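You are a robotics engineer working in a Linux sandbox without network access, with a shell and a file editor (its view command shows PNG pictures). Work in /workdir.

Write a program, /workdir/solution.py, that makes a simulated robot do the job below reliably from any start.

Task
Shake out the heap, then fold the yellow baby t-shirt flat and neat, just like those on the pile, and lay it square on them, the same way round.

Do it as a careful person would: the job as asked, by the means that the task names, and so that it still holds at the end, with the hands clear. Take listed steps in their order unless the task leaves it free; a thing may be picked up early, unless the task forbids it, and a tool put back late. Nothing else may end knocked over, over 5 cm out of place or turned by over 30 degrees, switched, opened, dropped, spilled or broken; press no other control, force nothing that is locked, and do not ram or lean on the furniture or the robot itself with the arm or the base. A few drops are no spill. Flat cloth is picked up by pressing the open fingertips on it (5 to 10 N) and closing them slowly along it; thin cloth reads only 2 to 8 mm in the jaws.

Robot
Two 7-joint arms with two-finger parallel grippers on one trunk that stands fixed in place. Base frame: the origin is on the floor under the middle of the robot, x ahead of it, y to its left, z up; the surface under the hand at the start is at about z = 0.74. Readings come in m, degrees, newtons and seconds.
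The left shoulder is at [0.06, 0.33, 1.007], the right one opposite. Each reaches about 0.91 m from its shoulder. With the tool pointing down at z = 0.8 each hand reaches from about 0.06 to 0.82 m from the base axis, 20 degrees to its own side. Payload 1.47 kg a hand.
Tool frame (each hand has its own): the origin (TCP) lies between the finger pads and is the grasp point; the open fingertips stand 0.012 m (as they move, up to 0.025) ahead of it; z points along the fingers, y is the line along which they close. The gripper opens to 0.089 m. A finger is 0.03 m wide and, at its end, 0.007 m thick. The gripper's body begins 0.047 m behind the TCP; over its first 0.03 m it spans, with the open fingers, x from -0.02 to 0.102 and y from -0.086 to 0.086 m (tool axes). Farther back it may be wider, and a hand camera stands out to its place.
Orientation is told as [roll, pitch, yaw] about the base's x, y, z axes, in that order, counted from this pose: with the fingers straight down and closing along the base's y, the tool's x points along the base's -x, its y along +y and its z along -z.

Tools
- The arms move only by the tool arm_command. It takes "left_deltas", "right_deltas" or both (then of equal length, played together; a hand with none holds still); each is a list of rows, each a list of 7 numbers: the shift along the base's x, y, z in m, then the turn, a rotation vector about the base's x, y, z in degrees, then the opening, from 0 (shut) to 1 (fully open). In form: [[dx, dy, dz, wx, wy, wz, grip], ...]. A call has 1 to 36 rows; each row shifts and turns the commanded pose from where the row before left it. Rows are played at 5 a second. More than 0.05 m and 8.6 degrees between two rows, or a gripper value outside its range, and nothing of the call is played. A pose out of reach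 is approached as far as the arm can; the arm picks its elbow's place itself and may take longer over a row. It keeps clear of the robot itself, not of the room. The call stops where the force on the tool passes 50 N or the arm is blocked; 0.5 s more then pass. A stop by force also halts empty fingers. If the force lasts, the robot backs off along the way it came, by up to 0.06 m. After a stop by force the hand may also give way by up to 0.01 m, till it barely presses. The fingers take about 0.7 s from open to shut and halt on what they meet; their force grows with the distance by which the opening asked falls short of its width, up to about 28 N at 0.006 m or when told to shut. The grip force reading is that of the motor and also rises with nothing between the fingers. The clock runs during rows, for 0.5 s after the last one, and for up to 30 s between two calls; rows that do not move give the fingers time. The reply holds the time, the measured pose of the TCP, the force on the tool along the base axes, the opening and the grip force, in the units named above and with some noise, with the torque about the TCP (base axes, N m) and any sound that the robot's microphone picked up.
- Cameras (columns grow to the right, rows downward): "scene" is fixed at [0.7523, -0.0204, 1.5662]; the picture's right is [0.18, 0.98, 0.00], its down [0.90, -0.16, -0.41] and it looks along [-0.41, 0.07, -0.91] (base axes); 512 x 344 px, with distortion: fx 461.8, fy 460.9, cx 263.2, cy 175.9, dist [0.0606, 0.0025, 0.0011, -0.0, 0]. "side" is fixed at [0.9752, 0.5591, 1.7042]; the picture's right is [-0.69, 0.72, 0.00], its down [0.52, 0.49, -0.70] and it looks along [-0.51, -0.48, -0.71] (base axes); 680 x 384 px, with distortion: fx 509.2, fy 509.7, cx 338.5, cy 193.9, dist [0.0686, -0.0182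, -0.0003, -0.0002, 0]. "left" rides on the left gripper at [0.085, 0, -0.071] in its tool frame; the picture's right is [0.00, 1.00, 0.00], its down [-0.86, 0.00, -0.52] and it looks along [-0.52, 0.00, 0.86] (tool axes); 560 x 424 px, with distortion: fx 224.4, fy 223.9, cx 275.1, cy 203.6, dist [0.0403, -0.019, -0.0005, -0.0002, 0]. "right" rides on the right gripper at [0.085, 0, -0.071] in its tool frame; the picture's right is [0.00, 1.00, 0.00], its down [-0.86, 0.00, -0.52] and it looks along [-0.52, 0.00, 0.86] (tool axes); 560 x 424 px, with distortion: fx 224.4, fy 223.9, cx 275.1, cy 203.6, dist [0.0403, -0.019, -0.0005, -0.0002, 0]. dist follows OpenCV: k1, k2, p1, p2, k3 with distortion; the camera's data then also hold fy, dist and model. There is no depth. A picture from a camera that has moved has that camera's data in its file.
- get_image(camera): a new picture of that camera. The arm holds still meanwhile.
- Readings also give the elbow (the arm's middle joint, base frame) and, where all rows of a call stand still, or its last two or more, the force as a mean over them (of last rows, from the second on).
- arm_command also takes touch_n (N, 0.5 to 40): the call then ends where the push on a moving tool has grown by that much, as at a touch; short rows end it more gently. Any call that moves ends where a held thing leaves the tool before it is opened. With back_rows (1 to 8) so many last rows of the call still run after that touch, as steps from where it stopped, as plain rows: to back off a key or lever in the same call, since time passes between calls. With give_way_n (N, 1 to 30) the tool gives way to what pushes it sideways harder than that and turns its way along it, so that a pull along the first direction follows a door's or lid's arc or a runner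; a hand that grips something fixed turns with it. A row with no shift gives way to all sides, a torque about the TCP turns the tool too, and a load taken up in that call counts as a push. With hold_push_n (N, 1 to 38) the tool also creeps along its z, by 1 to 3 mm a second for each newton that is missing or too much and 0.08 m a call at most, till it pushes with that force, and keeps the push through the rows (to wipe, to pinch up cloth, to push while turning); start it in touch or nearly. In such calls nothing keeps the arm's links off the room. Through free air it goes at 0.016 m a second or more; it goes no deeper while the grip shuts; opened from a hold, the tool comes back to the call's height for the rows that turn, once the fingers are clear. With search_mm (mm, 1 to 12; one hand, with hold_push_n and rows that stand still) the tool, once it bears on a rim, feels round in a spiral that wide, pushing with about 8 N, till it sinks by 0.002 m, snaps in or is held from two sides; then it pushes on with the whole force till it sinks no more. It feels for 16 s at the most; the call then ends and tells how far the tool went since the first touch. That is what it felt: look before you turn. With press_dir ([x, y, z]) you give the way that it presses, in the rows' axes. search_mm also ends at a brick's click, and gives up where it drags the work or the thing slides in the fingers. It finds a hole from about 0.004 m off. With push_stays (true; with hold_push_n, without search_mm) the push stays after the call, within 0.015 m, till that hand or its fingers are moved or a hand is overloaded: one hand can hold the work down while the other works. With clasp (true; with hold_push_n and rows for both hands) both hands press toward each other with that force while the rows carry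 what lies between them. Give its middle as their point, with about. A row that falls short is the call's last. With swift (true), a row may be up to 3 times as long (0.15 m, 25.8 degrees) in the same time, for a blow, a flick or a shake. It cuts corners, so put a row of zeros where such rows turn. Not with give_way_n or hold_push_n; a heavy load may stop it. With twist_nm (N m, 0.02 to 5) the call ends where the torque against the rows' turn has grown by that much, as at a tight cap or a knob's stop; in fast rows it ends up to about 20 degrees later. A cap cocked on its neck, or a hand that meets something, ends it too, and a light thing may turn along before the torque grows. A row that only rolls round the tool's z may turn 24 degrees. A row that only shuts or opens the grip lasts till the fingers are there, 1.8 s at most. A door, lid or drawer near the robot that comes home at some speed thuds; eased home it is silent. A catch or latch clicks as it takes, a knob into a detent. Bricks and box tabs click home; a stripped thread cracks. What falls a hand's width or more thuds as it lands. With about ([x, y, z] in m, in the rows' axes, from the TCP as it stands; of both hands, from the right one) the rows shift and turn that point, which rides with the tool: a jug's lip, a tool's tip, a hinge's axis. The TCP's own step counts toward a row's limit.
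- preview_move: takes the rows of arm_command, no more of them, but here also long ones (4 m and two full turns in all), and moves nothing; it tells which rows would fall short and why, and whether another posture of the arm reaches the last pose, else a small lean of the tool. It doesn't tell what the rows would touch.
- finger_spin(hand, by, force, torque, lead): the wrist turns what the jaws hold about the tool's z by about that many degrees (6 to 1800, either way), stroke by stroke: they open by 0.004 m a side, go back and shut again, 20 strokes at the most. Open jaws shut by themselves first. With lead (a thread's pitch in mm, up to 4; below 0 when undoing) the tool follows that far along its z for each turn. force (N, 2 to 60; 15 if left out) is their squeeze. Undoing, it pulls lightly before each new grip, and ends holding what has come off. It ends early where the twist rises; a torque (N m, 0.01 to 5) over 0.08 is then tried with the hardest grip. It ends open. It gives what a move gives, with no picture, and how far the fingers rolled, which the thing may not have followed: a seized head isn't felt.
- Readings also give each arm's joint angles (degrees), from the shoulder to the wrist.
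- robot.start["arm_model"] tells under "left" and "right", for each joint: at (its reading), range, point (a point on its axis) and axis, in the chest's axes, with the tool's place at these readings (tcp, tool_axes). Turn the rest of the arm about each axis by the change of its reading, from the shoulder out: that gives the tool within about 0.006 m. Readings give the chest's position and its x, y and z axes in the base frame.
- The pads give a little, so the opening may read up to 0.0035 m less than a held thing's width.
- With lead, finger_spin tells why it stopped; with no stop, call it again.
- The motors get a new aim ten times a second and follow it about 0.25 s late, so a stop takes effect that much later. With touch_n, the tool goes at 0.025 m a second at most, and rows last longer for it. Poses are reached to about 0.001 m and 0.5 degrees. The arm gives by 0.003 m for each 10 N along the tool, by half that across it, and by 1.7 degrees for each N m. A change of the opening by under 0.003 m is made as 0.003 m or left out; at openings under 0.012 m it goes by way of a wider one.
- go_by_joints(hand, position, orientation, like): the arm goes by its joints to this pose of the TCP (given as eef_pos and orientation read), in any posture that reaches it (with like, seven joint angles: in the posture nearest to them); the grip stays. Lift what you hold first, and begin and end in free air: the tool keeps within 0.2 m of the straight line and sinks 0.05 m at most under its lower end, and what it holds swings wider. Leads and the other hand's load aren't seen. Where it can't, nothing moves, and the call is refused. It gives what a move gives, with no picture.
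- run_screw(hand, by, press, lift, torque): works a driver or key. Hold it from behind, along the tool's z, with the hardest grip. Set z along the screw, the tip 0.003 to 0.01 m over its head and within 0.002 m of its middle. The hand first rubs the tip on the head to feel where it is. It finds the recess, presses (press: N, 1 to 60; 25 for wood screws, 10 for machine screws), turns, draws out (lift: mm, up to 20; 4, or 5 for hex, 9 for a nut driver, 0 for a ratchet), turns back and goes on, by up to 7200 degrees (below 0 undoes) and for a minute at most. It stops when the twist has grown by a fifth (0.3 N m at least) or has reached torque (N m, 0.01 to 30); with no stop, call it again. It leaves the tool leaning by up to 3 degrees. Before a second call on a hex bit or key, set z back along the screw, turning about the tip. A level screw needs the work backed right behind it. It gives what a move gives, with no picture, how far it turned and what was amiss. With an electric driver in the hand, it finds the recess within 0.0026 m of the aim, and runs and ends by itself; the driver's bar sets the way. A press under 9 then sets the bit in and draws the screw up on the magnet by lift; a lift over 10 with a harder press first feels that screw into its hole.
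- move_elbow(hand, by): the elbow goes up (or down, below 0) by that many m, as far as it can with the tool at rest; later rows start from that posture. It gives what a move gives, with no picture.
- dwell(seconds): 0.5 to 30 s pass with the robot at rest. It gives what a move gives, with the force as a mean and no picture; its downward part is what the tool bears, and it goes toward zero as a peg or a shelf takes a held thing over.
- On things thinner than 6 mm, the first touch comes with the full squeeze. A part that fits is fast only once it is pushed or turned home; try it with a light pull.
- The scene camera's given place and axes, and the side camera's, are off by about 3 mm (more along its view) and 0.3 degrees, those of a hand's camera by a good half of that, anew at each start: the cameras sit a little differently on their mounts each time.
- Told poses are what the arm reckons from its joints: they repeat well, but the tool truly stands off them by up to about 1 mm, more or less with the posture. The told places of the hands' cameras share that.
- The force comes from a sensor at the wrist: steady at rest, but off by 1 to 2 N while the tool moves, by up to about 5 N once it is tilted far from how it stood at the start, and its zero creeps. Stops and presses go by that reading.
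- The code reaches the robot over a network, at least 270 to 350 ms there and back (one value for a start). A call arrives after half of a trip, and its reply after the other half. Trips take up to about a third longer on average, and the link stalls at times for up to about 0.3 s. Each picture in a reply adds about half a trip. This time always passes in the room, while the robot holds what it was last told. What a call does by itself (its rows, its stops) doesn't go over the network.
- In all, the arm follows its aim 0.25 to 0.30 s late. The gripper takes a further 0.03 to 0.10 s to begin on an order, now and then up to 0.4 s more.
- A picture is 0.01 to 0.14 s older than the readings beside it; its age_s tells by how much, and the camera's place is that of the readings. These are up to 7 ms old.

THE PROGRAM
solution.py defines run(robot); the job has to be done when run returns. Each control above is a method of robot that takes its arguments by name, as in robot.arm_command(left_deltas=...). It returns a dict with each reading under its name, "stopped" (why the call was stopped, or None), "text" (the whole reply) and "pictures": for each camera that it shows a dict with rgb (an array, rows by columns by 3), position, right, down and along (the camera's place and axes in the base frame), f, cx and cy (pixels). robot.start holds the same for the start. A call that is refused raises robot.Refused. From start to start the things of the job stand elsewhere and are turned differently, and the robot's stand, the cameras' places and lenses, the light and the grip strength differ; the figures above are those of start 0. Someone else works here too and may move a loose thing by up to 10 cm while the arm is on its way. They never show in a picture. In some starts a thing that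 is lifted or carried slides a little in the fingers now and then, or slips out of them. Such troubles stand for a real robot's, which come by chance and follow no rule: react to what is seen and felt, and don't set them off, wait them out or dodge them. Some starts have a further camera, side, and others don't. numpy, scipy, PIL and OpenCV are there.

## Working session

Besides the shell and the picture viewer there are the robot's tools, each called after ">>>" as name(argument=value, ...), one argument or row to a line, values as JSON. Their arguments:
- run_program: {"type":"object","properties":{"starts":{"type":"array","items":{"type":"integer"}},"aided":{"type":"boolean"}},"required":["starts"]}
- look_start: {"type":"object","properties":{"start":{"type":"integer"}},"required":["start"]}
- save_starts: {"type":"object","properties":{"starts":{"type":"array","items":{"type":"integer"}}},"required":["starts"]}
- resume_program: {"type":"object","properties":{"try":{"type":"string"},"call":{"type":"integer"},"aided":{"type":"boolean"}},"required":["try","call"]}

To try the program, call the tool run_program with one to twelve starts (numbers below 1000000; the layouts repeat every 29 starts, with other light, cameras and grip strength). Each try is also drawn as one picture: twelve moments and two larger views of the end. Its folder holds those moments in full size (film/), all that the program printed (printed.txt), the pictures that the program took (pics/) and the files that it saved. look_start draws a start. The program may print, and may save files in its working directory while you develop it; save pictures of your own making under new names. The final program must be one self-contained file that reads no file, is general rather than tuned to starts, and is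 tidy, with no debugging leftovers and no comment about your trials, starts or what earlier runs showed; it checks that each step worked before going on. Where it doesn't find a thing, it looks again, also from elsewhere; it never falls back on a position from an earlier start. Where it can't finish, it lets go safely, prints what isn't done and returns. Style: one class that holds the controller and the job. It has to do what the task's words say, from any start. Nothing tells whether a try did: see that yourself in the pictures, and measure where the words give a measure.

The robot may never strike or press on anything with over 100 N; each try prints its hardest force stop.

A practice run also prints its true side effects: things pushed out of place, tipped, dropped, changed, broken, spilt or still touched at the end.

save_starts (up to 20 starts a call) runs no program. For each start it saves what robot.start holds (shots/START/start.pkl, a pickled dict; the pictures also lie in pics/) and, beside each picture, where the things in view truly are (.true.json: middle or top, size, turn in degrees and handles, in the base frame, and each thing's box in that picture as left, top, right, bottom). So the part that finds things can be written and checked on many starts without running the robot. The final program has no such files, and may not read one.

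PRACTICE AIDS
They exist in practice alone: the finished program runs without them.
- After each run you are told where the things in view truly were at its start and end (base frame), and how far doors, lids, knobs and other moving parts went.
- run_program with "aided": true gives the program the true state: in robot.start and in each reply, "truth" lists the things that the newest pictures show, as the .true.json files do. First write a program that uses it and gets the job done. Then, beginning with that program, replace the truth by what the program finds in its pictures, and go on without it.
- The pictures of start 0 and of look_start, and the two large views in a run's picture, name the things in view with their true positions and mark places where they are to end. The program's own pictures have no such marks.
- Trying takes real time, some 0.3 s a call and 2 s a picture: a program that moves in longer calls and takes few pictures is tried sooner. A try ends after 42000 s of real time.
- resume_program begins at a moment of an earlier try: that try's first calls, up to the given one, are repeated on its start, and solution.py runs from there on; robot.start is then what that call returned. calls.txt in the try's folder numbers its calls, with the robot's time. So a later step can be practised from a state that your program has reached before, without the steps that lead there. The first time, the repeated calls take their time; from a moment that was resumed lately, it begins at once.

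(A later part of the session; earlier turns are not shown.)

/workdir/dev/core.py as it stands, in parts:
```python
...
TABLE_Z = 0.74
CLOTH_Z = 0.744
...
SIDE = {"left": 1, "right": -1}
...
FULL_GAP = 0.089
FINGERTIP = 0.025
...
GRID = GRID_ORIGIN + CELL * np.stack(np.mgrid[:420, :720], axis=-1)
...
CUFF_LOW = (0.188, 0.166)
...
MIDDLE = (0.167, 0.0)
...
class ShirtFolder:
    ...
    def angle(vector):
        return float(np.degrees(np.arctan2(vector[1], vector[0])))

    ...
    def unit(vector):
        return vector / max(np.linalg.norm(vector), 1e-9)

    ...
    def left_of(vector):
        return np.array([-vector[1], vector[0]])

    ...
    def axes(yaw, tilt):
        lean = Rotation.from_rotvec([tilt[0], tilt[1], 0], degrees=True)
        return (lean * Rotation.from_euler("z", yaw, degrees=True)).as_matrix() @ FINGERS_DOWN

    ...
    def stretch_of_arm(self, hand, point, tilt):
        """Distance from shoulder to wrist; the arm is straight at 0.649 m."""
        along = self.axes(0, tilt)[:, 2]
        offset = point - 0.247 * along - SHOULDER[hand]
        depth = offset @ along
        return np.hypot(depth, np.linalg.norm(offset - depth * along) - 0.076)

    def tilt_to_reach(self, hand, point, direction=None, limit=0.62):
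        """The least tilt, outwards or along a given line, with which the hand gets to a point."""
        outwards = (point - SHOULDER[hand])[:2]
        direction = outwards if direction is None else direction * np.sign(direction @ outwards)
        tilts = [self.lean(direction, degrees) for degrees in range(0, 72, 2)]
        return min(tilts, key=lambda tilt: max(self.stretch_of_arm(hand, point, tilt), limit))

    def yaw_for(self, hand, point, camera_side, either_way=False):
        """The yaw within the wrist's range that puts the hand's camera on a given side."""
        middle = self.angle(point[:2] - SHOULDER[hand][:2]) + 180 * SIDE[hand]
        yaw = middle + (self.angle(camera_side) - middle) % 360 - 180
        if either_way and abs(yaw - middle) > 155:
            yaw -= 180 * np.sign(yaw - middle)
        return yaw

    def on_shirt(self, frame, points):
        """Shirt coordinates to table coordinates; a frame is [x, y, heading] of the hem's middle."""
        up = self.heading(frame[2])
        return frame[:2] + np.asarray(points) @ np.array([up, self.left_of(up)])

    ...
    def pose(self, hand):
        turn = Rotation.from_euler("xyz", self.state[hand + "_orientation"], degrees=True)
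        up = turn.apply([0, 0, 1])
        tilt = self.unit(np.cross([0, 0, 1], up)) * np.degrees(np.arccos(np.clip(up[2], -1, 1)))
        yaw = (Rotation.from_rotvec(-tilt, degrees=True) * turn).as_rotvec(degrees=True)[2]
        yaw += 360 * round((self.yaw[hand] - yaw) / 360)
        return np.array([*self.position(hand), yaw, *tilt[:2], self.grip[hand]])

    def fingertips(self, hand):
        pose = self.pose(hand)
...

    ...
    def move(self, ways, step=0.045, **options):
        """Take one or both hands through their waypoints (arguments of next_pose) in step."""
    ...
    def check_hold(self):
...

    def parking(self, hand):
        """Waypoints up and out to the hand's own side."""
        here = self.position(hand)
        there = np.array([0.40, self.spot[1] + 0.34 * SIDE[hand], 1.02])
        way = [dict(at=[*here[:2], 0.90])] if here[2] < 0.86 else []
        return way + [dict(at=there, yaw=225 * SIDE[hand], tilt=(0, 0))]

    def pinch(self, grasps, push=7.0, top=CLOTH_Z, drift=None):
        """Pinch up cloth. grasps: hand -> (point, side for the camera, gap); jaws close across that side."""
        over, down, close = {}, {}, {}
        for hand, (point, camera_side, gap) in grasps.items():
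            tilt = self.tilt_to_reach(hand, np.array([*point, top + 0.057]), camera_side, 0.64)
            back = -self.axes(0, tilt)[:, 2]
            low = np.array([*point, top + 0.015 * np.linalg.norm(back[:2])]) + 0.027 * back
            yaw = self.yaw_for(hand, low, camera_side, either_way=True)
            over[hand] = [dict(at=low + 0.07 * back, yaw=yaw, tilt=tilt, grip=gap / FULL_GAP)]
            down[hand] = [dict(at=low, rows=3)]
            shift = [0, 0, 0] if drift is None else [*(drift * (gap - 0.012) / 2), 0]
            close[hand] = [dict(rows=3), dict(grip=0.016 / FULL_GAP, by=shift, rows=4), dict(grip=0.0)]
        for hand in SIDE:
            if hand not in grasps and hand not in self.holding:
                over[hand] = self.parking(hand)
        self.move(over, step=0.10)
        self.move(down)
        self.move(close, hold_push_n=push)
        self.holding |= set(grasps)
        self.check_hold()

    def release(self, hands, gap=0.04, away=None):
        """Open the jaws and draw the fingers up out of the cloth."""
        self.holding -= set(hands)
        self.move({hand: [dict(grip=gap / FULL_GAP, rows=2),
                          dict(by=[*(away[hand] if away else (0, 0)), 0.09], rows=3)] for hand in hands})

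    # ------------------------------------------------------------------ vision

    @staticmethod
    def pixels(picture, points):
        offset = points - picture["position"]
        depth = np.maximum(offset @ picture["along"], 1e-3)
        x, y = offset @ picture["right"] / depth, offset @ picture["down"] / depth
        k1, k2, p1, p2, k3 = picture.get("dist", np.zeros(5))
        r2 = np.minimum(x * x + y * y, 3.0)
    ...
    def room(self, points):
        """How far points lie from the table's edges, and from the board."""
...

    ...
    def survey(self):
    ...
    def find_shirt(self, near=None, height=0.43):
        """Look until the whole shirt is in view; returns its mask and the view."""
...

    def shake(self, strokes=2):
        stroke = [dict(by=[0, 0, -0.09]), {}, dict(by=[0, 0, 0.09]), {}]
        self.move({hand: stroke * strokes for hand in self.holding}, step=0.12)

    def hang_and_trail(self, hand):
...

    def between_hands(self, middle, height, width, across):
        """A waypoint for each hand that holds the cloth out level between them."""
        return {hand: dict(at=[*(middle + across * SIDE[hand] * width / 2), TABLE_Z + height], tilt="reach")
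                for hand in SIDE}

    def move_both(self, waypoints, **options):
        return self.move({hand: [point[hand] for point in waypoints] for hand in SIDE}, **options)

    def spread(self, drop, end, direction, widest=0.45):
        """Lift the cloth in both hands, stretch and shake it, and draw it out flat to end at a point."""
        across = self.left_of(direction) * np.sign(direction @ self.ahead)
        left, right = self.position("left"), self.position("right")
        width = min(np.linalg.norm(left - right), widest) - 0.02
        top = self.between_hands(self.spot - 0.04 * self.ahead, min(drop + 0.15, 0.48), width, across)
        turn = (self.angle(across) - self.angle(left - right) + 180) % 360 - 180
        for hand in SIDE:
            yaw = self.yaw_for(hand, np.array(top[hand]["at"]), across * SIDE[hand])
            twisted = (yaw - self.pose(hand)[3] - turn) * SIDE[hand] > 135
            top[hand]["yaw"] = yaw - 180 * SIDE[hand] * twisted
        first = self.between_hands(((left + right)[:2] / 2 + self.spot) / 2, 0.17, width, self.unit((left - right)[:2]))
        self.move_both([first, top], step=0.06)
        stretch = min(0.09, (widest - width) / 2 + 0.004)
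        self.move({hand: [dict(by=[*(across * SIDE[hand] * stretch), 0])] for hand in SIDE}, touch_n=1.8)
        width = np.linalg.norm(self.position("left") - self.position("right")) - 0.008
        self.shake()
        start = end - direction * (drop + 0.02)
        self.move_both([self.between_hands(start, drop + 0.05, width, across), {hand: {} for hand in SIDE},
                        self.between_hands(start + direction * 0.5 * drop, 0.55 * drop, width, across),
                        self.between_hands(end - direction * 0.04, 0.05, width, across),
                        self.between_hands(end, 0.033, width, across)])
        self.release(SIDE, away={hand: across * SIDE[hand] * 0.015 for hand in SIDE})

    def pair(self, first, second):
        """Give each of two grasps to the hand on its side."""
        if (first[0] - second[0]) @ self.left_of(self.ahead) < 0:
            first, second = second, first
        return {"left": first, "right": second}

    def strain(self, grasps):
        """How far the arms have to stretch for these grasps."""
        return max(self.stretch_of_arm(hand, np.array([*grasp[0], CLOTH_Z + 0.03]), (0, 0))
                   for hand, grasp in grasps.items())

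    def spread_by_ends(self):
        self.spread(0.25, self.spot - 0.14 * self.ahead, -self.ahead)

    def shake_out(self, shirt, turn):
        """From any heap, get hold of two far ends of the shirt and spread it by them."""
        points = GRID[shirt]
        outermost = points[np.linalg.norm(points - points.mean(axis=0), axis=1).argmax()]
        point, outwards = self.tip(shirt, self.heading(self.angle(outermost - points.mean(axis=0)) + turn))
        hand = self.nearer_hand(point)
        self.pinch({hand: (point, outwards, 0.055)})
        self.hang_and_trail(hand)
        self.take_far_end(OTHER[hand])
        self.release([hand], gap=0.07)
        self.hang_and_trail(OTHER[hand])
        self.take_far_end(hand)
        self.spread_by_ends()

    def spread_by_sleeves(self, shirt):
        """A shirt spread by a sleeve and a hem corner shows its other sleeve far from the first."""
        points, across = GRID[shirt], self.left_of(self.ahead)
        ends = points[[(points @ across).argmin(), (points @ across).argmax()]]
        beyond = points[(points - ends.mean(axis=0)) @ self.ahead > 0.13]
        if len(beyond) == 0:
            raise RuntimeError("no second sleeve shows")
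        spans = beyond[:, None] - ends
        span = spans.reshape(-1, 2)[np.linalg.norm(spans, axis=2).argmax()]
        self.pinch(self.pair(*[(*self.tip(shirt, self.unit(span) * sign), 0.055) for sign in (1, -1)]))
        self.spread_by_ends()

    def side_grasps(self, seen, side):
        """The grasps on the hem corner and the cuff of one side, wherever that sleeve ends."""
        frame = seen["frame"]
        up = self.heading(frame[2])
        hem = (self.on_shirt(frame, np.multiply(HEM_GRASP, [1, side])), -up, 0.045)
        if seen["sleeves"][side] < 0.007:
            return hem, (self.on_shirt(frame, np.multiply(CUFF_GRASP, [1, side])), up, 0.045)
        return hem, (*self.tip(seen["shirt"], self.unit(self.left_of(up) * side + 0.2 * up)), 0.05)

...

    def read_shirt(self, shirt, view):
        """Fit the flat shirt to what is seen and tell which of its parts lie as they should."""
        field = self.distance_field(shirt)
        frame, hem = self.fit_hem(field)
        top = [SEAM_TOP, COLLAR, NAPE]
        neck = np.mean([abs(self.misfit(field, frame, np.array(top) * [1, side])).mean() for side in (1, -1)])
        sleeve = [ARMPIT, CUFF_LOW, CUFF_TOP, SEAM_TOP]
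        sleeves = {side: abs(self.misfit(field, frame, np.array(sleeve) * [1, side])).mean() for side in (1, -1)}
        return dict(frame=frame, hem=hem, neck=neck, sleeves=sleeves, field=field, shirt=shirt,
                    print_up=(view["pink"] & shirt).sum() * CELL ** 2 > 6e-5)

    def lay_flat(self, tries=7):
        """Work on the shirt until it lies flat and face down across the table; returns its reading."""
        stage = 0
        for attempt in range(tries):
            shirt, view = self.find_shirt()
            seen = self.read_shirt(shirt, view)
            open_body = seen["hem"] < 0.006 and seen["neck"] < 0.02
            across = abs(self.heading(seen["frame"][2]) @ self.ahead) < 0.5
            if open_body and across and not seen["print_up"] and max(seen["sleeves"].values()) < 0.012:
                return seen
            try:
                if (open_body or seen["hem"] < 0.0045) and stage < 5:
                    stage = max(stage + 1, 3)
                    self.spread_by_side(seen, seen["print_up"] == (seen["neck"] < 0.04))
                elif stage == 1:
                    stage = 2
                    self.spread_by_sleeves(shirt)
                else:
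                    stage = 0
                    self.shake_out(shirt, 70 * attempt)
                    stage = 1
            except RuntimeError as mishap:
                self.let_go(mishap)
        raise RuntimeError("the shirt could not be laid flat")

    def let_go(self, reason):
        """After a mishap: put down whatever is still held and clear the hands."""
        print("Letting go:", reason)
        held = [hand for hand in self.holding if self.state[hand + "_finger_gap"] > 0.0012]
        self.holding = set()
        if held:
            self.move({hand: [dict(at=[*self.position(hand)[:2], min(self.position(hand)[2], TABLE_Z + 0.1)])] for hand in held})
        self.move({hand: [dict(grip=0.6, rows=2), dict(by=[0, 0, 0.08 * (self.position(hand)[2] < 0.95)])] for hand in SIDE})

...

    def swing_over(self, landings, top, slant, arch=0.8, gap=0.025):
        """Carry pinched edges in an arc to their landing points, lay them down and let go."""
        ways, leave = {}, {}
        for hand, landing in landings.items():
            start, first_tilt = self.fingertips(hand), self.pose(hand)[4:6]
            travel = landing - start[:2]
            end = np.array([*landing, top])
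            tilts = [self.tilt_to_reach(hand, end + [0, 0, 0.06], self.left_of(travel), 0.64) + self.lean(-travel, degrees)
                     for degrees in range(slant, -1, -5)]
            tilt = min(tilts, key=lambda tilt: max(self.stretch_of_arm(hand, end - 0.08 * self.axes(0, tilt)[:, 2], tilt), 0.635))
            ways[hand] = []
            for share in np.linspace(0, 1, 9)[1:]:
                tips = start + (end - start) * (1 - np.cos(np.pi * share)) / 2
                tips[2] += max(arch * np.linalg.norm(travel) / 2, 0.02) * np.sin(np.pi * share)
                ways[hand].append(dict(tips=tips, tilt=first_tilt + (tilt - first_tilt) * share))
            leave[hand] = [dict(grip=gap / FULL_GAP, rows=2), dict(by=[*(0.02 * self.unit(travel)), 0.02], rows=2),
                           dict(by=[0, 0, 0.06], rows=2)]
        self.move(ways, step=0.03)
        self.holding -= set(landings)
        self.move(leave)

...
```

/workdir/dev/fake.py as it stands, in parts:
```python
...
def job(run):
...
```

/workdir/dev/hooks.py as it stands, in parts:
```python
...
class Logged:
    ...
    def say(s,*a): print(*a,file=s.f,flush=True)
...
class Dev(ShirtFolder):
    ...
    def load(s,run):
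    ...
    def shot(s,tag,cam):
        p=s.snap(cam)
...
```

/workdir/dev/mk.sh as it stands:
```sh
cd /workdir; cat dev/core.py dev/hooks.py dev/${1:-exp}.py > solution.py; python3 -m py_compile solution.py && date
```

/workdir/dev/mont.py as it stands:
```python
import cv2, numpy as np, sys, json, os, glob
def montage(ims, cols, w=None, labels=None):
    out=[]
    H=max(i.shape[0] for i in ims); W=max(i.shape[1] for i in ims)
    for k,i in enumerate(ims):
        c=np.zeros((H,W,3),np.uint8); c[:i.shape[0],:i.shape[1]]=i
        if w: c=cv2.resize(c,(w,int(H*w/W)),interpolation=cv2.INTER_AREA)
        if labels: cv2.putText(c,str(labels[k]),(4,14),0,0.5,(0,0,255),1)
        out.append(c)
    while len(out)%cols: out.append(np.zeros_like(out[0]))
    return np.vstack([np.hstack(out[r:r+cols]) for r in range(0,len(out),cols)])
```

View /workdir/viz/a.jpg

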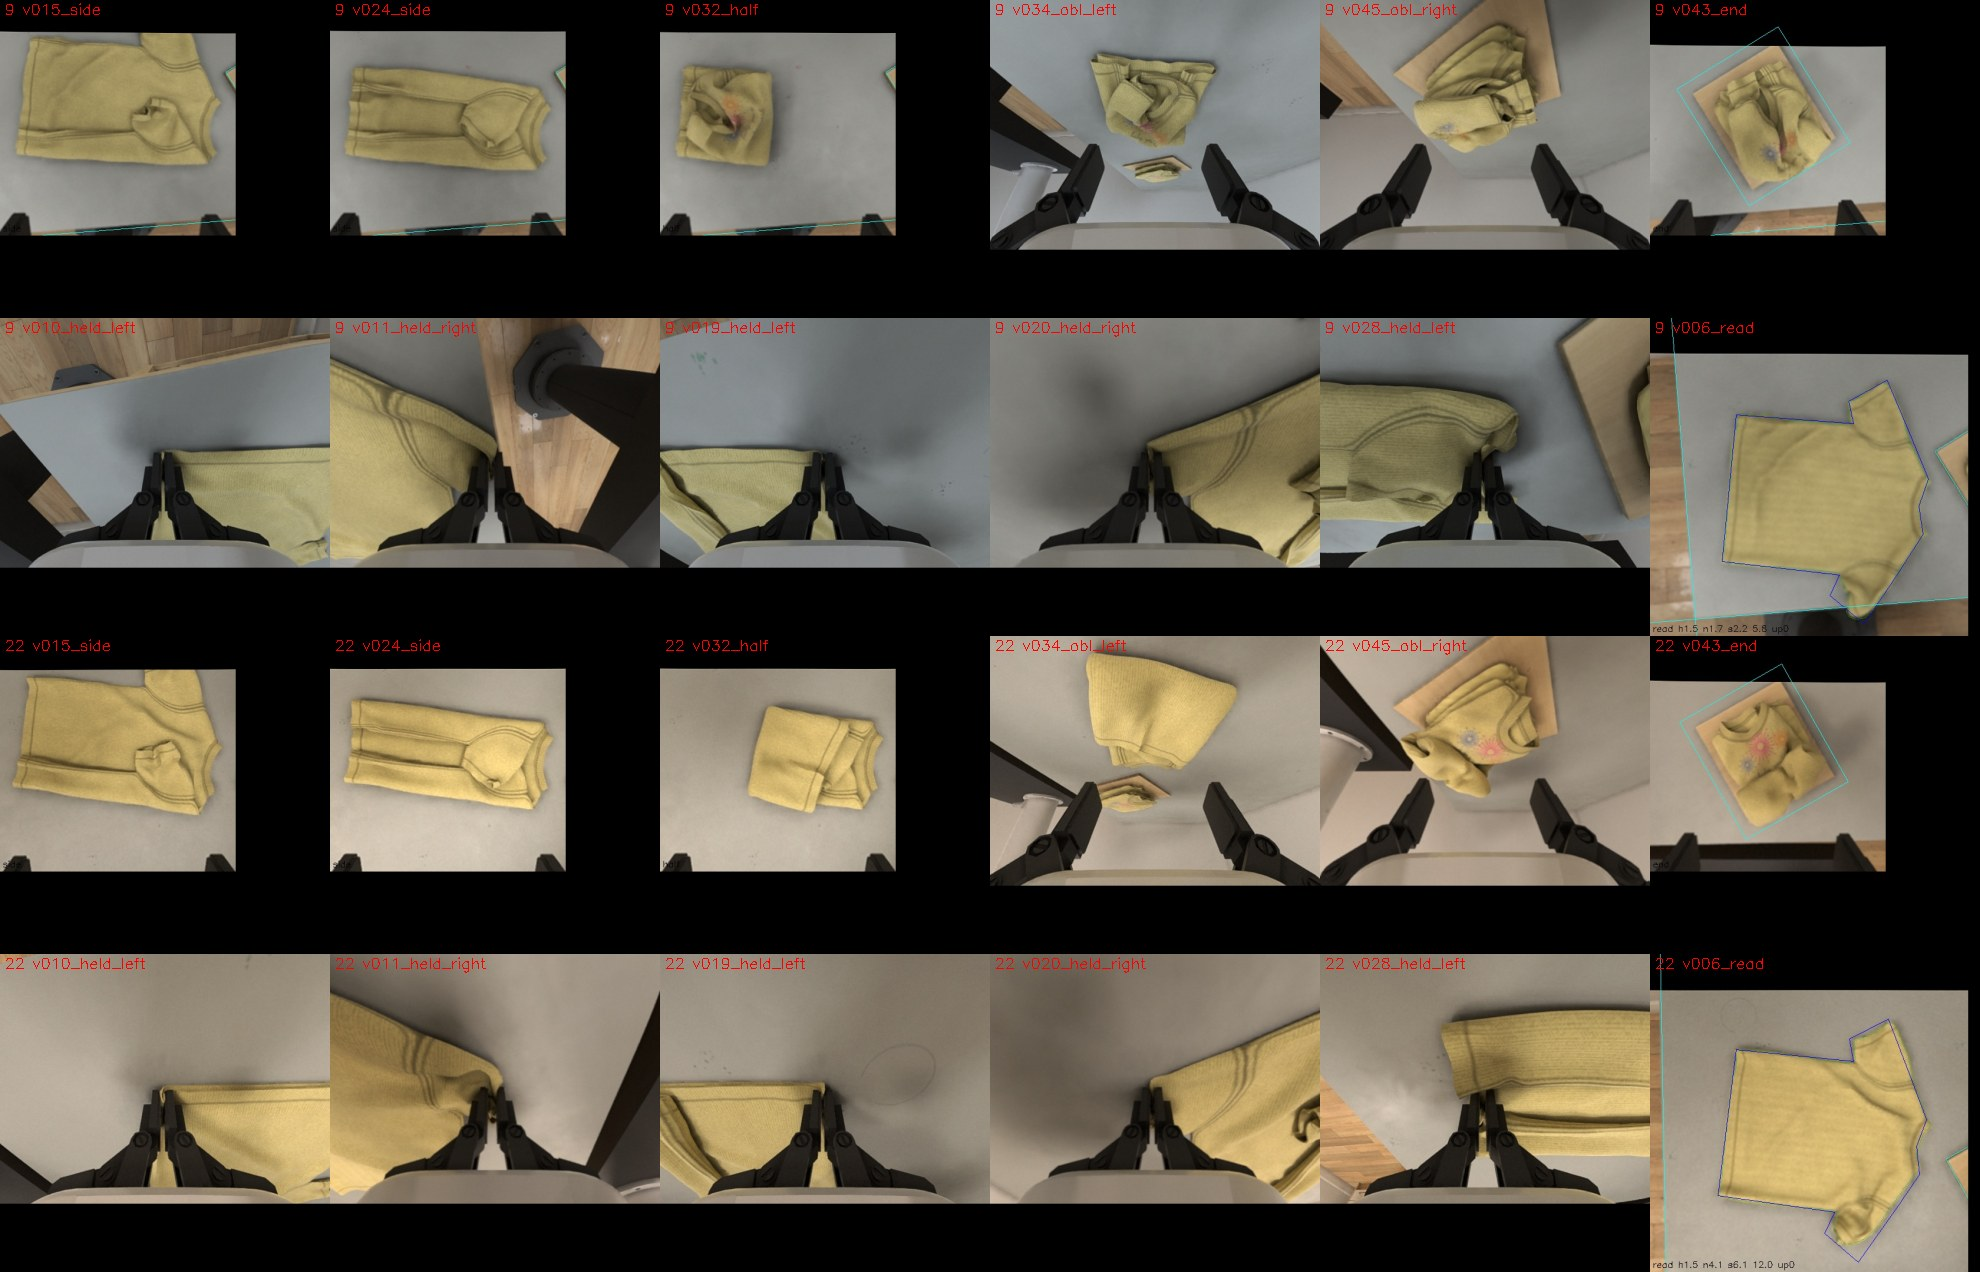

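```bash
cd /workdir; cat > dev/t6.py <<'EOF'
import json,glob,numpy as np
rows=[]
for s in range(29):
    t=None
    for f in glob.glob('/workdir/shots/%d/pics/*.true.json'%s):
        d=json.load(open(f)); d=d if isinstance(d,list) else d.get('things',d)
        for x in d:
            if x['name'].startswith('folded') and x['centre'][2]>.77: t=x
    if t is None: print(s,'none'); continue
    c=np.array(t['centre'][:2]); a=np.radians(t['yaw']+90); w=np.array([np.cos(a),np.sin(a)]); l=np.array([-w[1],w[0]])
    R=lambda p:np.linalg.norm(p-[.06,.33])
    rows.append((R(c+.08*w+.062*l),s,c.round(2),round(t['yaw']+90),R(c-.08*w+.062*l),R(c-.068*w-.075*l)))
for r in sorted(rows,key=lambda r:-r[0]): print('farleft %.3f'%r[0],*r[1:4],'nearleft %.3f nearright %.3f'%r[4:])
EOF
python3 dev/t6.py; python3 - <<'EOF'
import pickle
d=pickle.load(open('/workdir/shots/1/start.pkl','rb'))
for j in d['arm_model']['left']['joints'] if 'joints' in d['arm_model']['left'] else d['arm_model']['left']: print(j)
EOF
```

```text
farleft 0.925 24 [ 0.55 -0.4 ] -27 nearleft 0.781 nearright 0.864
farleft 0.918 10 [ 0.61 -0.36] -17 nearleft 0.782 nearright 0.875
farleft 0.913 12 [ 0.49 -0.48] -7 nearleft 0.817 nearright 0.940
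farleft 0.873 5 [ 0.51 -0.43] 3 nearleft 0.795 nearright 0.926
farleft 0.873 8 [ 0.5  -0.37] -26 nearleft 0.731 nearright 0.820
farleft 0.869 18 [ 0.58 -0.39] 10 nearleft 0.795 nearright 0.927
farleft 0.869 27 [ 0.46 -0.42] -17 nearleft 0.749 nearright 0.859
farleft 0.868 21 [ 0.53 -0.41] 4 nearleft 0.787 nearright 0.917
farleft 0.868 23 [ 0.5  -0.42] -5 nearleft 0.770 nearright 0.893
farleft 0.866 17 [ 0.52 -0.44] 12 nearleft 0.810 nearright 0.946
farleft 0.855 6 [ 0.47 -0.41] -9 nearleft 0.751 nearright 0.872
farleft 0.852 7 [ 0.5  -0.35] -25 nearleft 0.712 nearright 0.801
farleft 0.825 28 [ 0.56 -0.33] 4 nearleft 0.732 nearright 0.859
farleft 0.821 26 [ 0.5  -0.41] 20 nearleft 0.789 nearright 0.927
farleft 0.807 13 [ 0.54 -0.34] 7 nearleft 0.726 nearright 0.856
farleft 0.806 16 [ 0.41 -0.39] -11 nearleft 0.703 nearright 0.825
farleft 0.806 14 [ 0.55 -0.33] 10 nearleft 0.730 nearright 0.862
farleft 0.804 15 [ 0.55 -0.28] -9 nearleft 0.679 nearright 0.786
farleft 0.803 2 [ 0.46 -0.31] -31 nearleft 0.656 nearright 0.735
farleft 0.788 9 [ 0.55 -0.35] 33 nearleft 0.779 nearright 0.916
farleft 0.786 0 [ 0.55 -0.28] 3 nearleft 0.686 nearright 0.809
farleft 0.754 19 [ 0.56 -0.24] 8 nearleft 0.661 nearright 0.787
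farleft 0.736 25 [ 0.52 -0.32] 36 nearleft 0.738 nearright 0.873
farleft 0.735 4 [ 0.48 -0.34] 30 nearleft 0.728 nearright 0.864
farleft 0.730 20 [ 0.44 -0.3 ] 1 nearleft 0.645 nearright 0.774
farleft 0.698 3 [ 0.46 -0.29] 26 nearleft 0.676 nearright 0.814
farleft 0.683 1 [ 0.42 -0.3 ] 18 nearleft 0.647 nearright 0.784
farleft 0.664 11 [ 0.52 -0.13] 6 nearleft 0.555 nearright 0.676
farleft 0.615 22 [ 0.39 -0.26] 31 nearleft 0.621 nearright 0.755
at
range
point
axis
slides
tcp
tool_axes
```

```bash
cd /workdir; ls runs/011_start22/film; python3 - <<'EOF'
import sys; sys.path.insert(0,'/workdir/dev')
from mont import *
fs=['/workdir/runs/011_start22/v024_side.jpg','/workdir/runs/011_start22/v032_half.jpg','/workdir/runs/011_start22/v034_obl_left.jpg','/workdir/runs/011_start22/v045_obl_right.jpg','/workdir/start0/pics/000_side.png']+sorted(glob.glob('/workdir/runs/010_start9/film/*'))[2:3]
cv2.imwrite('/workdir/viz/a.jpg',montage([cv2.imread(f) for f in fs],3,620,['']*9),[1,90])
EOF
```

```text
00_0s.png
01_16s.png
02_36s.png
03_56s.png
04_77s.png
05_103s.png
06_124s.png
07_148s.png
08_184s.png
09_224s.png
10_264s.png
11_303s.png
```

View /workdir/viz/a.jpg

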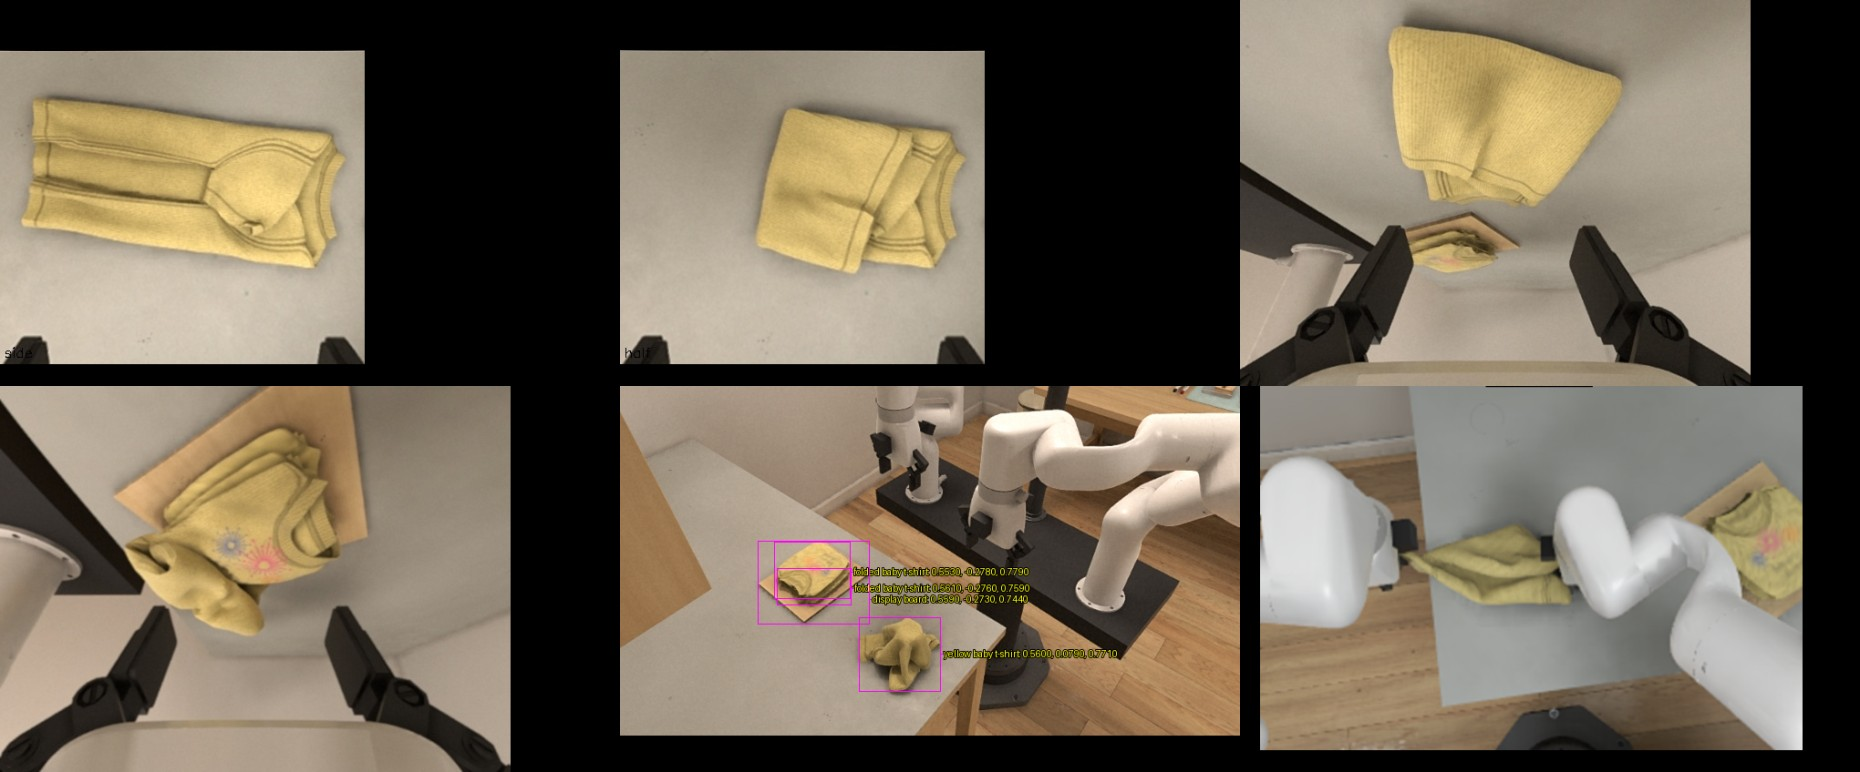

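```bash
cd /workdir; grep -A1 '^\[2[5-9]\]\|^\[3[01]\]' runs/011_start22/log.txt | grep -v pic | cut -c1-190; python3 - <<'EOF'
s=open('dev/core.py').read()

s=s.replace('''    def on_shirt(self, frame, points):''','''    def slanted(self, hand, tips, direction, degrees):
        """The tilt that points the fingertips back along a direction of travel, as far as the arm's reach allows."""
        sideways = self.tilt_to_reach(hand, tips + [0, 0, 0.06], self.left_of(direction), 0.64)
        tilts = [self.lean(-direction, slant) + share * sideways for share in (0, 1) for slant in range(degrees, -1, -5)]
        return min(tilts, key=lambda tilt: max(self.stretch_of_arm(hand, tips + [0, 0, 0.06], tilt), 0.64))

    def aim(self, hand, tips, along, camera):
        """The waypoint with the fingertips at a point, the fingers along a direction and the camera to a side."""
        tilt = self.lean(along, np.degrees(np.arccos(-along[2])))
        level = Rotation.from_rotvec([-tilt[0], -tilt[1], 0], degrees=True).apply([*camera, 0] - along * (along[:2] @ camera))
        return dict(tips=tips, tilt=tilt, yaw=self.yaw_for(hand, tips, level))

    def on_shirt(self, frame, points):''')

a=s.index('    def pinch(self'); b=s.index('    def release(self')
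s=s[:a]+'''    def pinch(self, grasps, top=CLOTH_Z, drift=(0, 0), aims=None):
        """Pinch up cloth. grasps: hand -> (point, side for the camera, gap); jaws close across that side."""
        over, down, close = {}, {}, {}
        for hand, (point, camera_side, gap) in grasps.items():
            for normal, offset in self.edges:
                point = point - normal * max(0, point @ normal + 0.008 - offset)
            if aims:
                tilt, yaw = aims[hand]["tilt"], aims[hand]["yaw"]
            else:
                tilt = self.tilt_to_reach(hand, np.array([*point, top + 0.057]), camera_side, 0.64)
                yaw = self.yaw_for(hand, point, camera_side, either_way=True)
            back = -self.axes(0, tilt)[:, 2]
            low = np.array([*point, top + 0.015 * np.linalg.norm(back[:2])]) + 0.027 * back
            over[hand] = [dict(at=low + 0.07 * back, yaw=yaw, tilt=tilt, grip=gap / FULL_GAP)]
            down[hand] = [dict(at=low, rows=3)]
            close[hand] = [dict(rows=3), dict(grip=0.016 / FULL_GAP, by=[*np.multiply(drift, gap / 2 - 0.006), 0], rows=4),
                           dict(grip=0.0)]
        for hand in SIDE:
            if hand not in grasps and hand not in self.holding:
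                over[hand] = self.parking(hand)
        self.move(over, step=0.10)
        self.move(down)
        self.move(close, hold_push_n=7.0)
        self.holding |= set(grasps)
        self.check_hold()

'''+s[b:]

a=s.index('    def release(self'); b=s.index('    # ------------------------------------------------------------------ vision')
s=s[:a]+'''    def release(self, hands, gap, away=(0, 0)):
        """Open the jaws and draw the fingers out of the cloth."""
        self.holding -= set(hands)
        self.move({hand: [dict(grip=gap / FULL_GAP, rows=2), dict(by=[*away, 0.02], rows=2), dict(by=[0, 0, 0.06], rows=2)]
                   for hand in hands})

'''+s[b:]

a=s.index('    def between_hands(self'); b=s.index('    def move_both(self')
s=s[:a]+'''    def between_hands(self, middle, height, width, across):
        """A waypoint for each hand that holds the cloth out level between them."""
        return {hand: dict(tips=np.array([*(middle + across * SIDE[hand] * width / 2), TABLE_Z + height]), tilt="reach")
                for hand in SIDE}

'''+s[b:]
a=s.index('    def spread(self'); b=s.index('    def pair(self')
s=s[:a]+'''    def spread(self, drop, end, direction, widest=0.45):
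        """Lift the cloth in both hands, stretch and shake it, and draw it out flat to end at a point."""
        across = self.left_of(direction) * np.sign(direction @ self.ahead)
        left, right = self.fingertips("left")[:2], self.fingertips("right")[:2]
        width = min(np.linalg.norm(self.fingertips("left") - self.fingertips("right")), widest) - 0.02
        first = self.between_hands(((left + right) / 2 + self.spot) / 2, 0.15, width, self.unit(left - right))
        top = self.between_hands(self.spot - 0.04 * self.ahead, min(drop + 0.125, 0.46), width, across)
        turn = (self.angle(across) - self.angle(left - right) + 180) % 360 - 180
        for hand in SIDE:
            yaw = self.yaw_for(hand, top[hand]["tips"], across * SIDE[hand])
            twisted = (yaw - self.pose(hand)[3] - turn) * SIDE[hand] > 135
            top[hand]["yaw"] = yaw - 180 * SIDE[hand] * twisted
        self.move_both([first, top], step=0.06)
        stretch = min(0.09, (widest - width) / 2 + 0.004)
        self.move({hand: [dict(by=[*(across * SIDE[hand] * stretch), 0])] for hand in SIDE}, touch_n=1.8)
        width = np.linalg.norm(self.fingertips("left") - self.fingertips("right")) - 0.008
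        self.shake(direction)
        start = end - direction * (drop + 0.02)
        way = [self.between_hands(start, drop + 0.025, width, across), {hand: {} for hand in SIDE},
               self.between_hands(start + direction * 0.5 * drop, 0.5 * drop, width, across),
               self.between_hands(end - direction * 0.04, 0.03, width, across),
               self.between_hands(end, 0.014, width, across)]
        for hand in SIDE:
            way[-2][hand]["tilt"] = way[-1][hand]["tilt"] = self.slanted(hand, way[-1][hand]["tips"], direction, 30)
        self.move_both(way)
        self.release(SIDE, 0.03, 0.015 * direction)

'''+s[b:]
s=s.replace('''    def shake(self, strokes=2):
        stroke = [dict(by=[0, 0, -0.09]), {}, dict(by=[0, 0, 0.09]), {}]
        self.move({hand: stroke * strokes for hand in self.holding}, step=0.12)
''','''    def shake(self, direction=(0, 0)):
        """Jerk the hanging cloth down and up, flapping it along a direction."""
        jerk = np.array([*np.multiply(direction, self.flap), -0.08])
        self.move({hand: [dict(by=jerk), {}, dict(by=-jerk), {}] * 2 + [{}] for hand in self.holding}, step=0.15)

    flap = 0.0
''')
s=s.replace("self.release([hand], gap=0.07)","self.release([hand], 0.07)")
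a=s.index('    def strain(self'); b=s.index('    def spread_by_ends(self')
s=s[:a]+s[b:]
s=s.replace("@ self.ahead > 0.13]","@ self.ahead > 0.10]")

a=s.index('    def side_grasps(self'); b=s.index('    def read_shirt(self')
s=s[:a]+'''    def spread_by_hem(self, frame):
        """Hang the shirt from its hem, which opens its upper part, and lay it with the hem far and to the left."""
        across = self.left_of(self.heading(frame[2]))
        self.pinch(self.pair(*[(self.on_shirt(frame, (0.014, 0.108 * side)), across * side, 0.045) for side in (1, -1)]))
        direction = self.heading(self.angle(self.ahead) + 20)
        self.spread(0.32, self.spot - 0.05 * self.ahead + 0.15 * direction, direction)

    def pinch_side(self, seen, side):
        """Pinch the hem corner and the cuff of one side; returns the shirt coordinates of what each hand holds."""
        up = self.heading(seen["frame"][2])
        outwards = self.left_of(up) * side
        points = (GRID[seen["shirt"]] - seen["frame"][:2]) @ np.array([up, outwards]).T
        sleeve = points[points[:, 0] > CUFF_LOW[0] - 0.02]
        cuff = sleeve[sleeve[:, 1] > sleeve[:, 1].max() - 0.02]
        edges = {"left": (0.02, points[abs(points[:, 0] - 0.02) < 0.012, 1].max() - 0.007, -up, 0.036),
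                 "right": (cuff[:, 0].mean(), cuff[:, 1].max() - 0.012, up, 0.045)}
        self.pinch({hand: (self.on_shirt(seen["frame"], (u, v * side)), camera_side, gap)
                    for hand, (u, v, camera_side, gap) in edges.items()}, drift=-outwards)
        return {hand: np.array([u, (v - gap / 2) * side]) for hand, (u, v, _, gap) in edges.items()}

    def turn_over(self, seen):
        """Lift the shirt by its far or right side and draw it out across the table on its other face."""
        held = self.pinch_side(seen, 1)
        heading = self.angle(self.ahead) - 95
        frame = np.array([*(self.spot + 0.005 * self.ahead - self.heading(heading) * MIDDLE[0]), heading])
        hem, cuff = (self.on_shirt(frame, held[hand] * [1, -1]) for hand in SIDE)
        self.spread(0.18 + held["right"][1], (hem + cuff) / 2, self.left_of(self.unit(hem - cuff)), np.linalg.norm(cuff - hem))

'''+s[b:]

a=s.index('    def lay_flat(self'); b=s.index('    def let_go(self')
s=s[:a]+'''    def lay_flat(self, tries=7):
        """Work on the shirt until it lies flat and face down, its collar to the right; returns its reading."""
        steps = []
        for attempt in range(tries):
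            shirt, view = self.find_shirt()
            seen = self.read_shirt(shirt, view)
            heading = (seen["frame"][2] - self.angle(self.ahead)) % 360
            is_open = seen["hem"] < 0.006 and seen["neck"] < 0.018
            smooth = seen["hem"] < 0.0035 and seen["neck"] < 0.008 and max(seen["sleeves"].values()) < 0.016
            if smooth and not seen["print_up"] and abs(heading - 262) < 22:
                return seen
            try:
                if is_open and 165 < heading < 295 and steps.count("side") < 4:
                    steps.append("side")
                    self.turn_over(seen)
                elif seen["hem"] < 0.005 and abs(heading % 180 - 90) > 45 and steps.count("hem") < 2:
                    steps.append("hem")
                    self.spread_by_hem(seen["frame"])
                elif steps == ["ends"]:
                    steps.append("sleeves")
                    self.spread_by_sleeves(shirt)
                else:
                    steps = []
                    self.shake_out(shirt, 70 * attempt)
                    steps.append("ends")
            except RuntimeError as mishap:
                self.let_go(mishap)
        raise RuntimeError("the shirt could not be laid flat")

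'''+s[b:]

a=s.index('    def swing_over(self')
s=s[:a]+'''    def swing_over(self, landings, top, slant):
        """Carry pinched edges in an arc to their landing points, lay them down and let go."""
        ways = {}
        for hand, landing in landings.items():
            start, first_tilt = self.fingertips(hand), self.pose(hand)[4:6]
            travel = landing - start[:2]
            end = np.array([*landing, top])
            tilt = self.slanted(hand, end, travel, slant)
            ways[hand] = []
            for share in np.linspace(0, 1, 9)[1:]:
                tips = start + (end - start) * (1 - np.cos(np.pi * share)) / 2
                tips[2] += max(0.4 * np.linalg.norm(travel), 0.02) * np.sin(np.pi * share)
                ways[hand].append(dict(tips=tips, tilt=first_tilt + (tilt - first_tilt) * share))
        self.move(ways, step=0.03)
        self.release(landings, 0.025, 0.02 * self.unit(travel))

    def fold_side(self, seen, side):
        """Fold one side and its sleeve in over the back."""
        held = self.pinch_side(seen, side)
        lines = {"left": 0.080, "right": 0.087}
        self.swing_over({hand: self.on_shirt(seen["frame"], (u, 2 * lines[hand] * side - v))
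                         for hand, (u, v) in held.items()}, CLOTH_Z + 0.012, 45)

    def fold_in_half(self, frame):
        """Fold the hem up to the shoulders."""
        up = self.heading(frame[2])
        point, landing = self.on_shirt(frame, [(0.008, 0), (0.315 - 0.028, 0)])
        hand = "right" if self.stretch_of_arm("right", np.array([*point, CLOTH_Z + 0.06]), self.lean(self.left_of(up), 15)) < 0.64 else "left"
        self.pinch({hand: (point, self.left_of(up), 0.04)}, top=CLOTH_Z + 0.004, drift=up)
        self.swing_over({hand: landing}, CLOTH_Z + 0.022, 30)

    # ---------------------------------------------------------------- stacking

    def hold_fold(self, middle, height, heading, slant, splay, width):
        """Both hands on the corners of the folded edge; the left one leans in, for its reach and for room."""
        way = self.heading(heading)
        across = self.left_of(way)
        point = {}
        for hand, lean in (("left", np.radians(splay)), ("right", np.radians(self.right_lean))):
            tips = np.array([*(middle + across * SIDE[hand] * width / 2), height])
            aims = []
            for roll in np.radians(np.arange(slant, 71, 2)):
                along = np.cos(lean) * np.array([*(np.sin(roll) * way), -np.cos(roll)])
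                along[:2] -= np.sin(lean) * across * SIDE[hand]
                aim = self.aim(hand, tips, along, -across)
                aims.append((max(self.stretch_of_arm(hand, tips - FINGERTIP * along, aim["tilt"]), 0.635), aim))
            stretch, point[hand] = min(aims, key=lambda option: option[0])
            self.stretches.append(stretch)
        return point

    right_lean = 12

    def plan_carry(self, fold, up, width):
        way, top = self.heading(self.pile[2]), TABLE_Z + 0.049
        heading = self.pile[2] + (self.angle(-up) - self.pile[2] + 180) % 360 - 180
        end = self.pile[:2] - 0.068 * way
        for splay in (30, 35, 40, 45):
            self.stretches = []
            laying = [self.hold_fold(end + ahead * way, top + height, self.pile[2], slant, splay, width)
                      for ahead, height, slant in ((0.155, 0.18, 0), (0.155, 0.155, 0), (0.11, 0.12, 10), (0.06, 0.07, 25),
                                                   (0.02, 0.035, 40), (0, 0.022, 45))]
            if max(self.stretches) < 0.64:
                break
        lifting = [self.hold_fold(fold + ahead * up, TABLE_Z + height, heading, 0, splay, width)
                   for ahead, height in ((0.015, 0.01), (0.06, 0.09), (0.13, 0.16), (0.15, 0.23))]
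        turning = [self.hold_fold((fold + 0.15 * up) * (1 - share) + (end + 0.155 * way) * share, top + 0.19,
                                  heading + (self.pile[2] - heading) * min(1, 1.5 * share), 0, splay, width)
                   for share in np.linspace(0, 1, 7)[1:-1]]
        return lifting, turning, laying

    def carry_to_pile(self, fold, up, width):
        """Pinch the corners of the folded edge, let the packet hang, and draw it face up onto the pile."""
        lifting, turning, laying = self.plan_carry(fold, up, width)
        self.pinch({hand: (aim["tips"][:2], None, 0.055) for hand, aim in lifting[0].items()},
                   top=CLOTH_Z + 0.008, drift=0.5 * up, aims=lifting[0])
        self.move_both(lifting[1:] + turning + laying[:1], step=0.03)
        self.move_both(laying[1:], step=0.02)
        self.release(SIDE, 0.03, -0.03 * self.heading(self.pile[2]))
'''
open('dev/core.py','w').write(s)
EOF
cat > dev/panto.py <<'EOF'
def run(robot):
    j=Dev(robot)
    try:
        j.survey()
        up=j.heading(j.angle(j.ahead)-90)
        lifting,turning,laying=j.plan_carry(j.spot,up,0.12)
        j.say('stretch',np.round(j.stretches[:12],3))
        for h in SIDE: lifting[0][h]['tips'][2]=0.88; lifting[1][h]['tips'][2]=0.89
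        j.move({h:j.parking(h) for h in SIDE},step=0.1)
        for p in lifting+turning+laying:
            j.move_both([p]); j.say('   err',*[np.round(j.fingertips(h)-p[h]['tips'],3) for h in SIDE],j.state['left_joint angles'])
            if p is lifting[0] or p is laying[1] or p is laying[-1]: j.shot('p','side'); j.shot('p','scene')
        j.release(SIDE,0.03,-0.03*j.heading(j.pile[2]))
    except Exception as e:
        j.say(traceback.format_exc()); print('ERR',e)
EOF
cat > dev/t3.py <<'EOF'
from fake import *
j=job('009_start10')
j.carry_to_pile(j.spot,np.array([0,-1.]),0.12); print(np.round(j.stretches,3))
fr=np.array([*(j.spot+[0,0.16]),-90]); j.fold_in_half(fr); j.spread_by_hem(np.array([.65,0,180]))
EOF
(cd dev; python3 t3.py); sh dev/mk.sh panto
```

```text
[25] fold_in_half/pinch/pinch w391 t251.6 L [0.502, 0.254, 0.842] [0, 0, 173] F[-0.3, -0.7, 1.0] g0.0405 R [0.399, -0.216, 1.02] [0, 0, 135] F[-0.2, 0.2, -0.3] g0.0253
[26] fold_in_half/pinch/pinch w396 t253.1 L [0.501, 0.258, 0.77] [0, 0, 173] F[0.1, -0.1, -0.3] g0.0405 R [0.4, -0.216, 1.02] [0, 0, 135] F[-0.3, 0.7, -0.2] g0.0253
[27] fold_in_half/pinch/pinch w465 t260.4 L [0.5, 0.243, 0.768] [0, 0, 173] F[-0.4, -0.6, 7.2] g0.0055 R [0.399, -0.216, 1.02] [0, 0, 135] F[-0.2, 0.2, -0.2] g0.0253
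[29] fold_in_half/swing_over/swing_over w500 t264.1 L [0.473, 0.038, 0.873] [-20, 0, 173] F[-0.4, 0.1, -0.6] g0.0029 R [0.399, -0.216, 1.02] [0, 0, 135] F[0.1, 0.1, -0.2] g0.0253
    ! left hand out of reach, approached as far as the arm can: row 11 (row 11: the arm would meet the other arm; short by 0.013 m and 1.0 degrees)
[30] fold_in_half/swing_over/swing_over w518 t267.2 L [0.468, 0.02, 0.923] [-20, 0, 173] F[-0.1, 0.0, -0.2] g0.0249 R [0.399, -0.216, 1.02] [0, 0, 135] F[-0.1, 0.3, -0.4] g0.0253
    ! left hand out of reach, approached as far as the arm can: row 6 (row 6: joint 5, 6 at its end (1 is at the shoulder); short by 0.031 m and 0.0 degrees)
[31] show/look/look w523 t269.0 L [0.416, 0.098, 0.98] [0, 14, 180] F[0.0, -0.2, -0.7] g0.0889 R [0.4, -0.216, 1.02] [0, 0, 135] F[0.0, 0.5, 0.1] g0.0253
l [ 0.446 -0.005  0.831] [   0.   45. -180.] r [ 0.654 -0.008  0.85 ] [  -2.  -12. -180.] 12
l [ 0.495 -0.005  0.782] [   0.   45. -180.] r [ 0.64  -0.006  0.782] [  -2.  -12. -180.] 3
l [ 0.495 -0.016  0.782] [   0.   45. -180.] r [ 0.64  -0.017  0.782] [  -2.  -12. -180.] 8
l [ 0.661 -0.22   0.995] [-32.  41.  54.] r [ 0.634 -0.359  1.003] [ -0. -12.  76.] 36
l [ 0.7   -0.306  0.975] [-76.  14.  29.] r [ 0.672 -0.447  0.993] [ -0. -12.  72.] 8
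l [ 0.557 -0.259  0.824] [-55.  30.  37.] r [ 0.508 -0.393  0.828] [-46.  -8.  80.] 16
l [ 0.528 -0.25   0.904] [-55.  30.  37.] r [ 0.479 -0.384  0.908] [-46.  -8.  80.] 6
[0.646 0.635 0.647 0.635 0.635 0.635 0.635 0.635 0.635 0.635 0.635 0.635
 0.635 0.635 0.635 0.635 0.635 0.635 0.635 0.635 0.635 0.635 0.635 0.635
 0.635 0.635 0.635 0.635 0.635 0.635]
l [0.4  0.35 1.02] [  -0.    0. -135.] r [0.574 0.162 0.845] [   0.    0. -180.] 12
r [0.574 0.162 0.775] [   0.    0. -180.] 3
r [0.574 0.148 0.775] [   0.    0. -180.] 8
r [ 0.574 -0.129  0.788] [ -30.    0. -180.] 16
r [ 0.574 -0.149  0.868] [ -30.    0. -180.] 6
l [0.636 0.108 0.841] [  0.  -0. -90.] r [ 0.636 -0.108  0.841] [-0.  0. 90.] 6
l [0.636 0.108 0.771] [  0.   0. -90.] r [ 0.636 -0.108  0.771] [-0.  0. 90.] 3
l [0.636 0.108 0.771] [  0.   0. -90.] r [ 0.636 -0.108  0.771] [-0.  0. 90.] 8
l [0.493 0.095 1.21 ] [  0.   0. -65.] r [ 0.573 -0.084  1.21 ] [ -8.  -0. 115.] 9
l [0.455 0.177 1.21 ] [  0.   0. -65.] r [ 0.611 -0.165  1.21 ] [ -8.  -0. 115.] 2
l [0.455 0.177 1.21 ] [  0.   0. -65.] r [ 0.611 -0.165  1.21 ] [ -8.  -0. 115.] 9
l [0.594 0.241 0.776] [-30.   0. -65.] r [ 0.737 -0.094  0.779] [ -0.   8. 115.] 18
l [0.607 0.247 0.856] [-30.   0. -65.] r [ 0.75  -0.088  0.859] [ -0.   8. 115.] 6
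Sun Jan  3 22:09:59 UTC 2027
```

```bash
cd /workdir; sed -i 's/for splay in (30, 35, 40, 45):/for splay in (30, 35, 40):/; s/self.spot\[1\] + 0.34 \* SIDE\[hand\], 1.02/self.spot[1] * 0.5 + 0.45 * SIDE[hand], 1.02/; s/np.array(\[0.40, self.spot/np.array([0.38, self.spot/' dev/core.py; sh dev/mk.sh panto
```

```text
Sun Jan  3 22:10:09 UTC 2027
```

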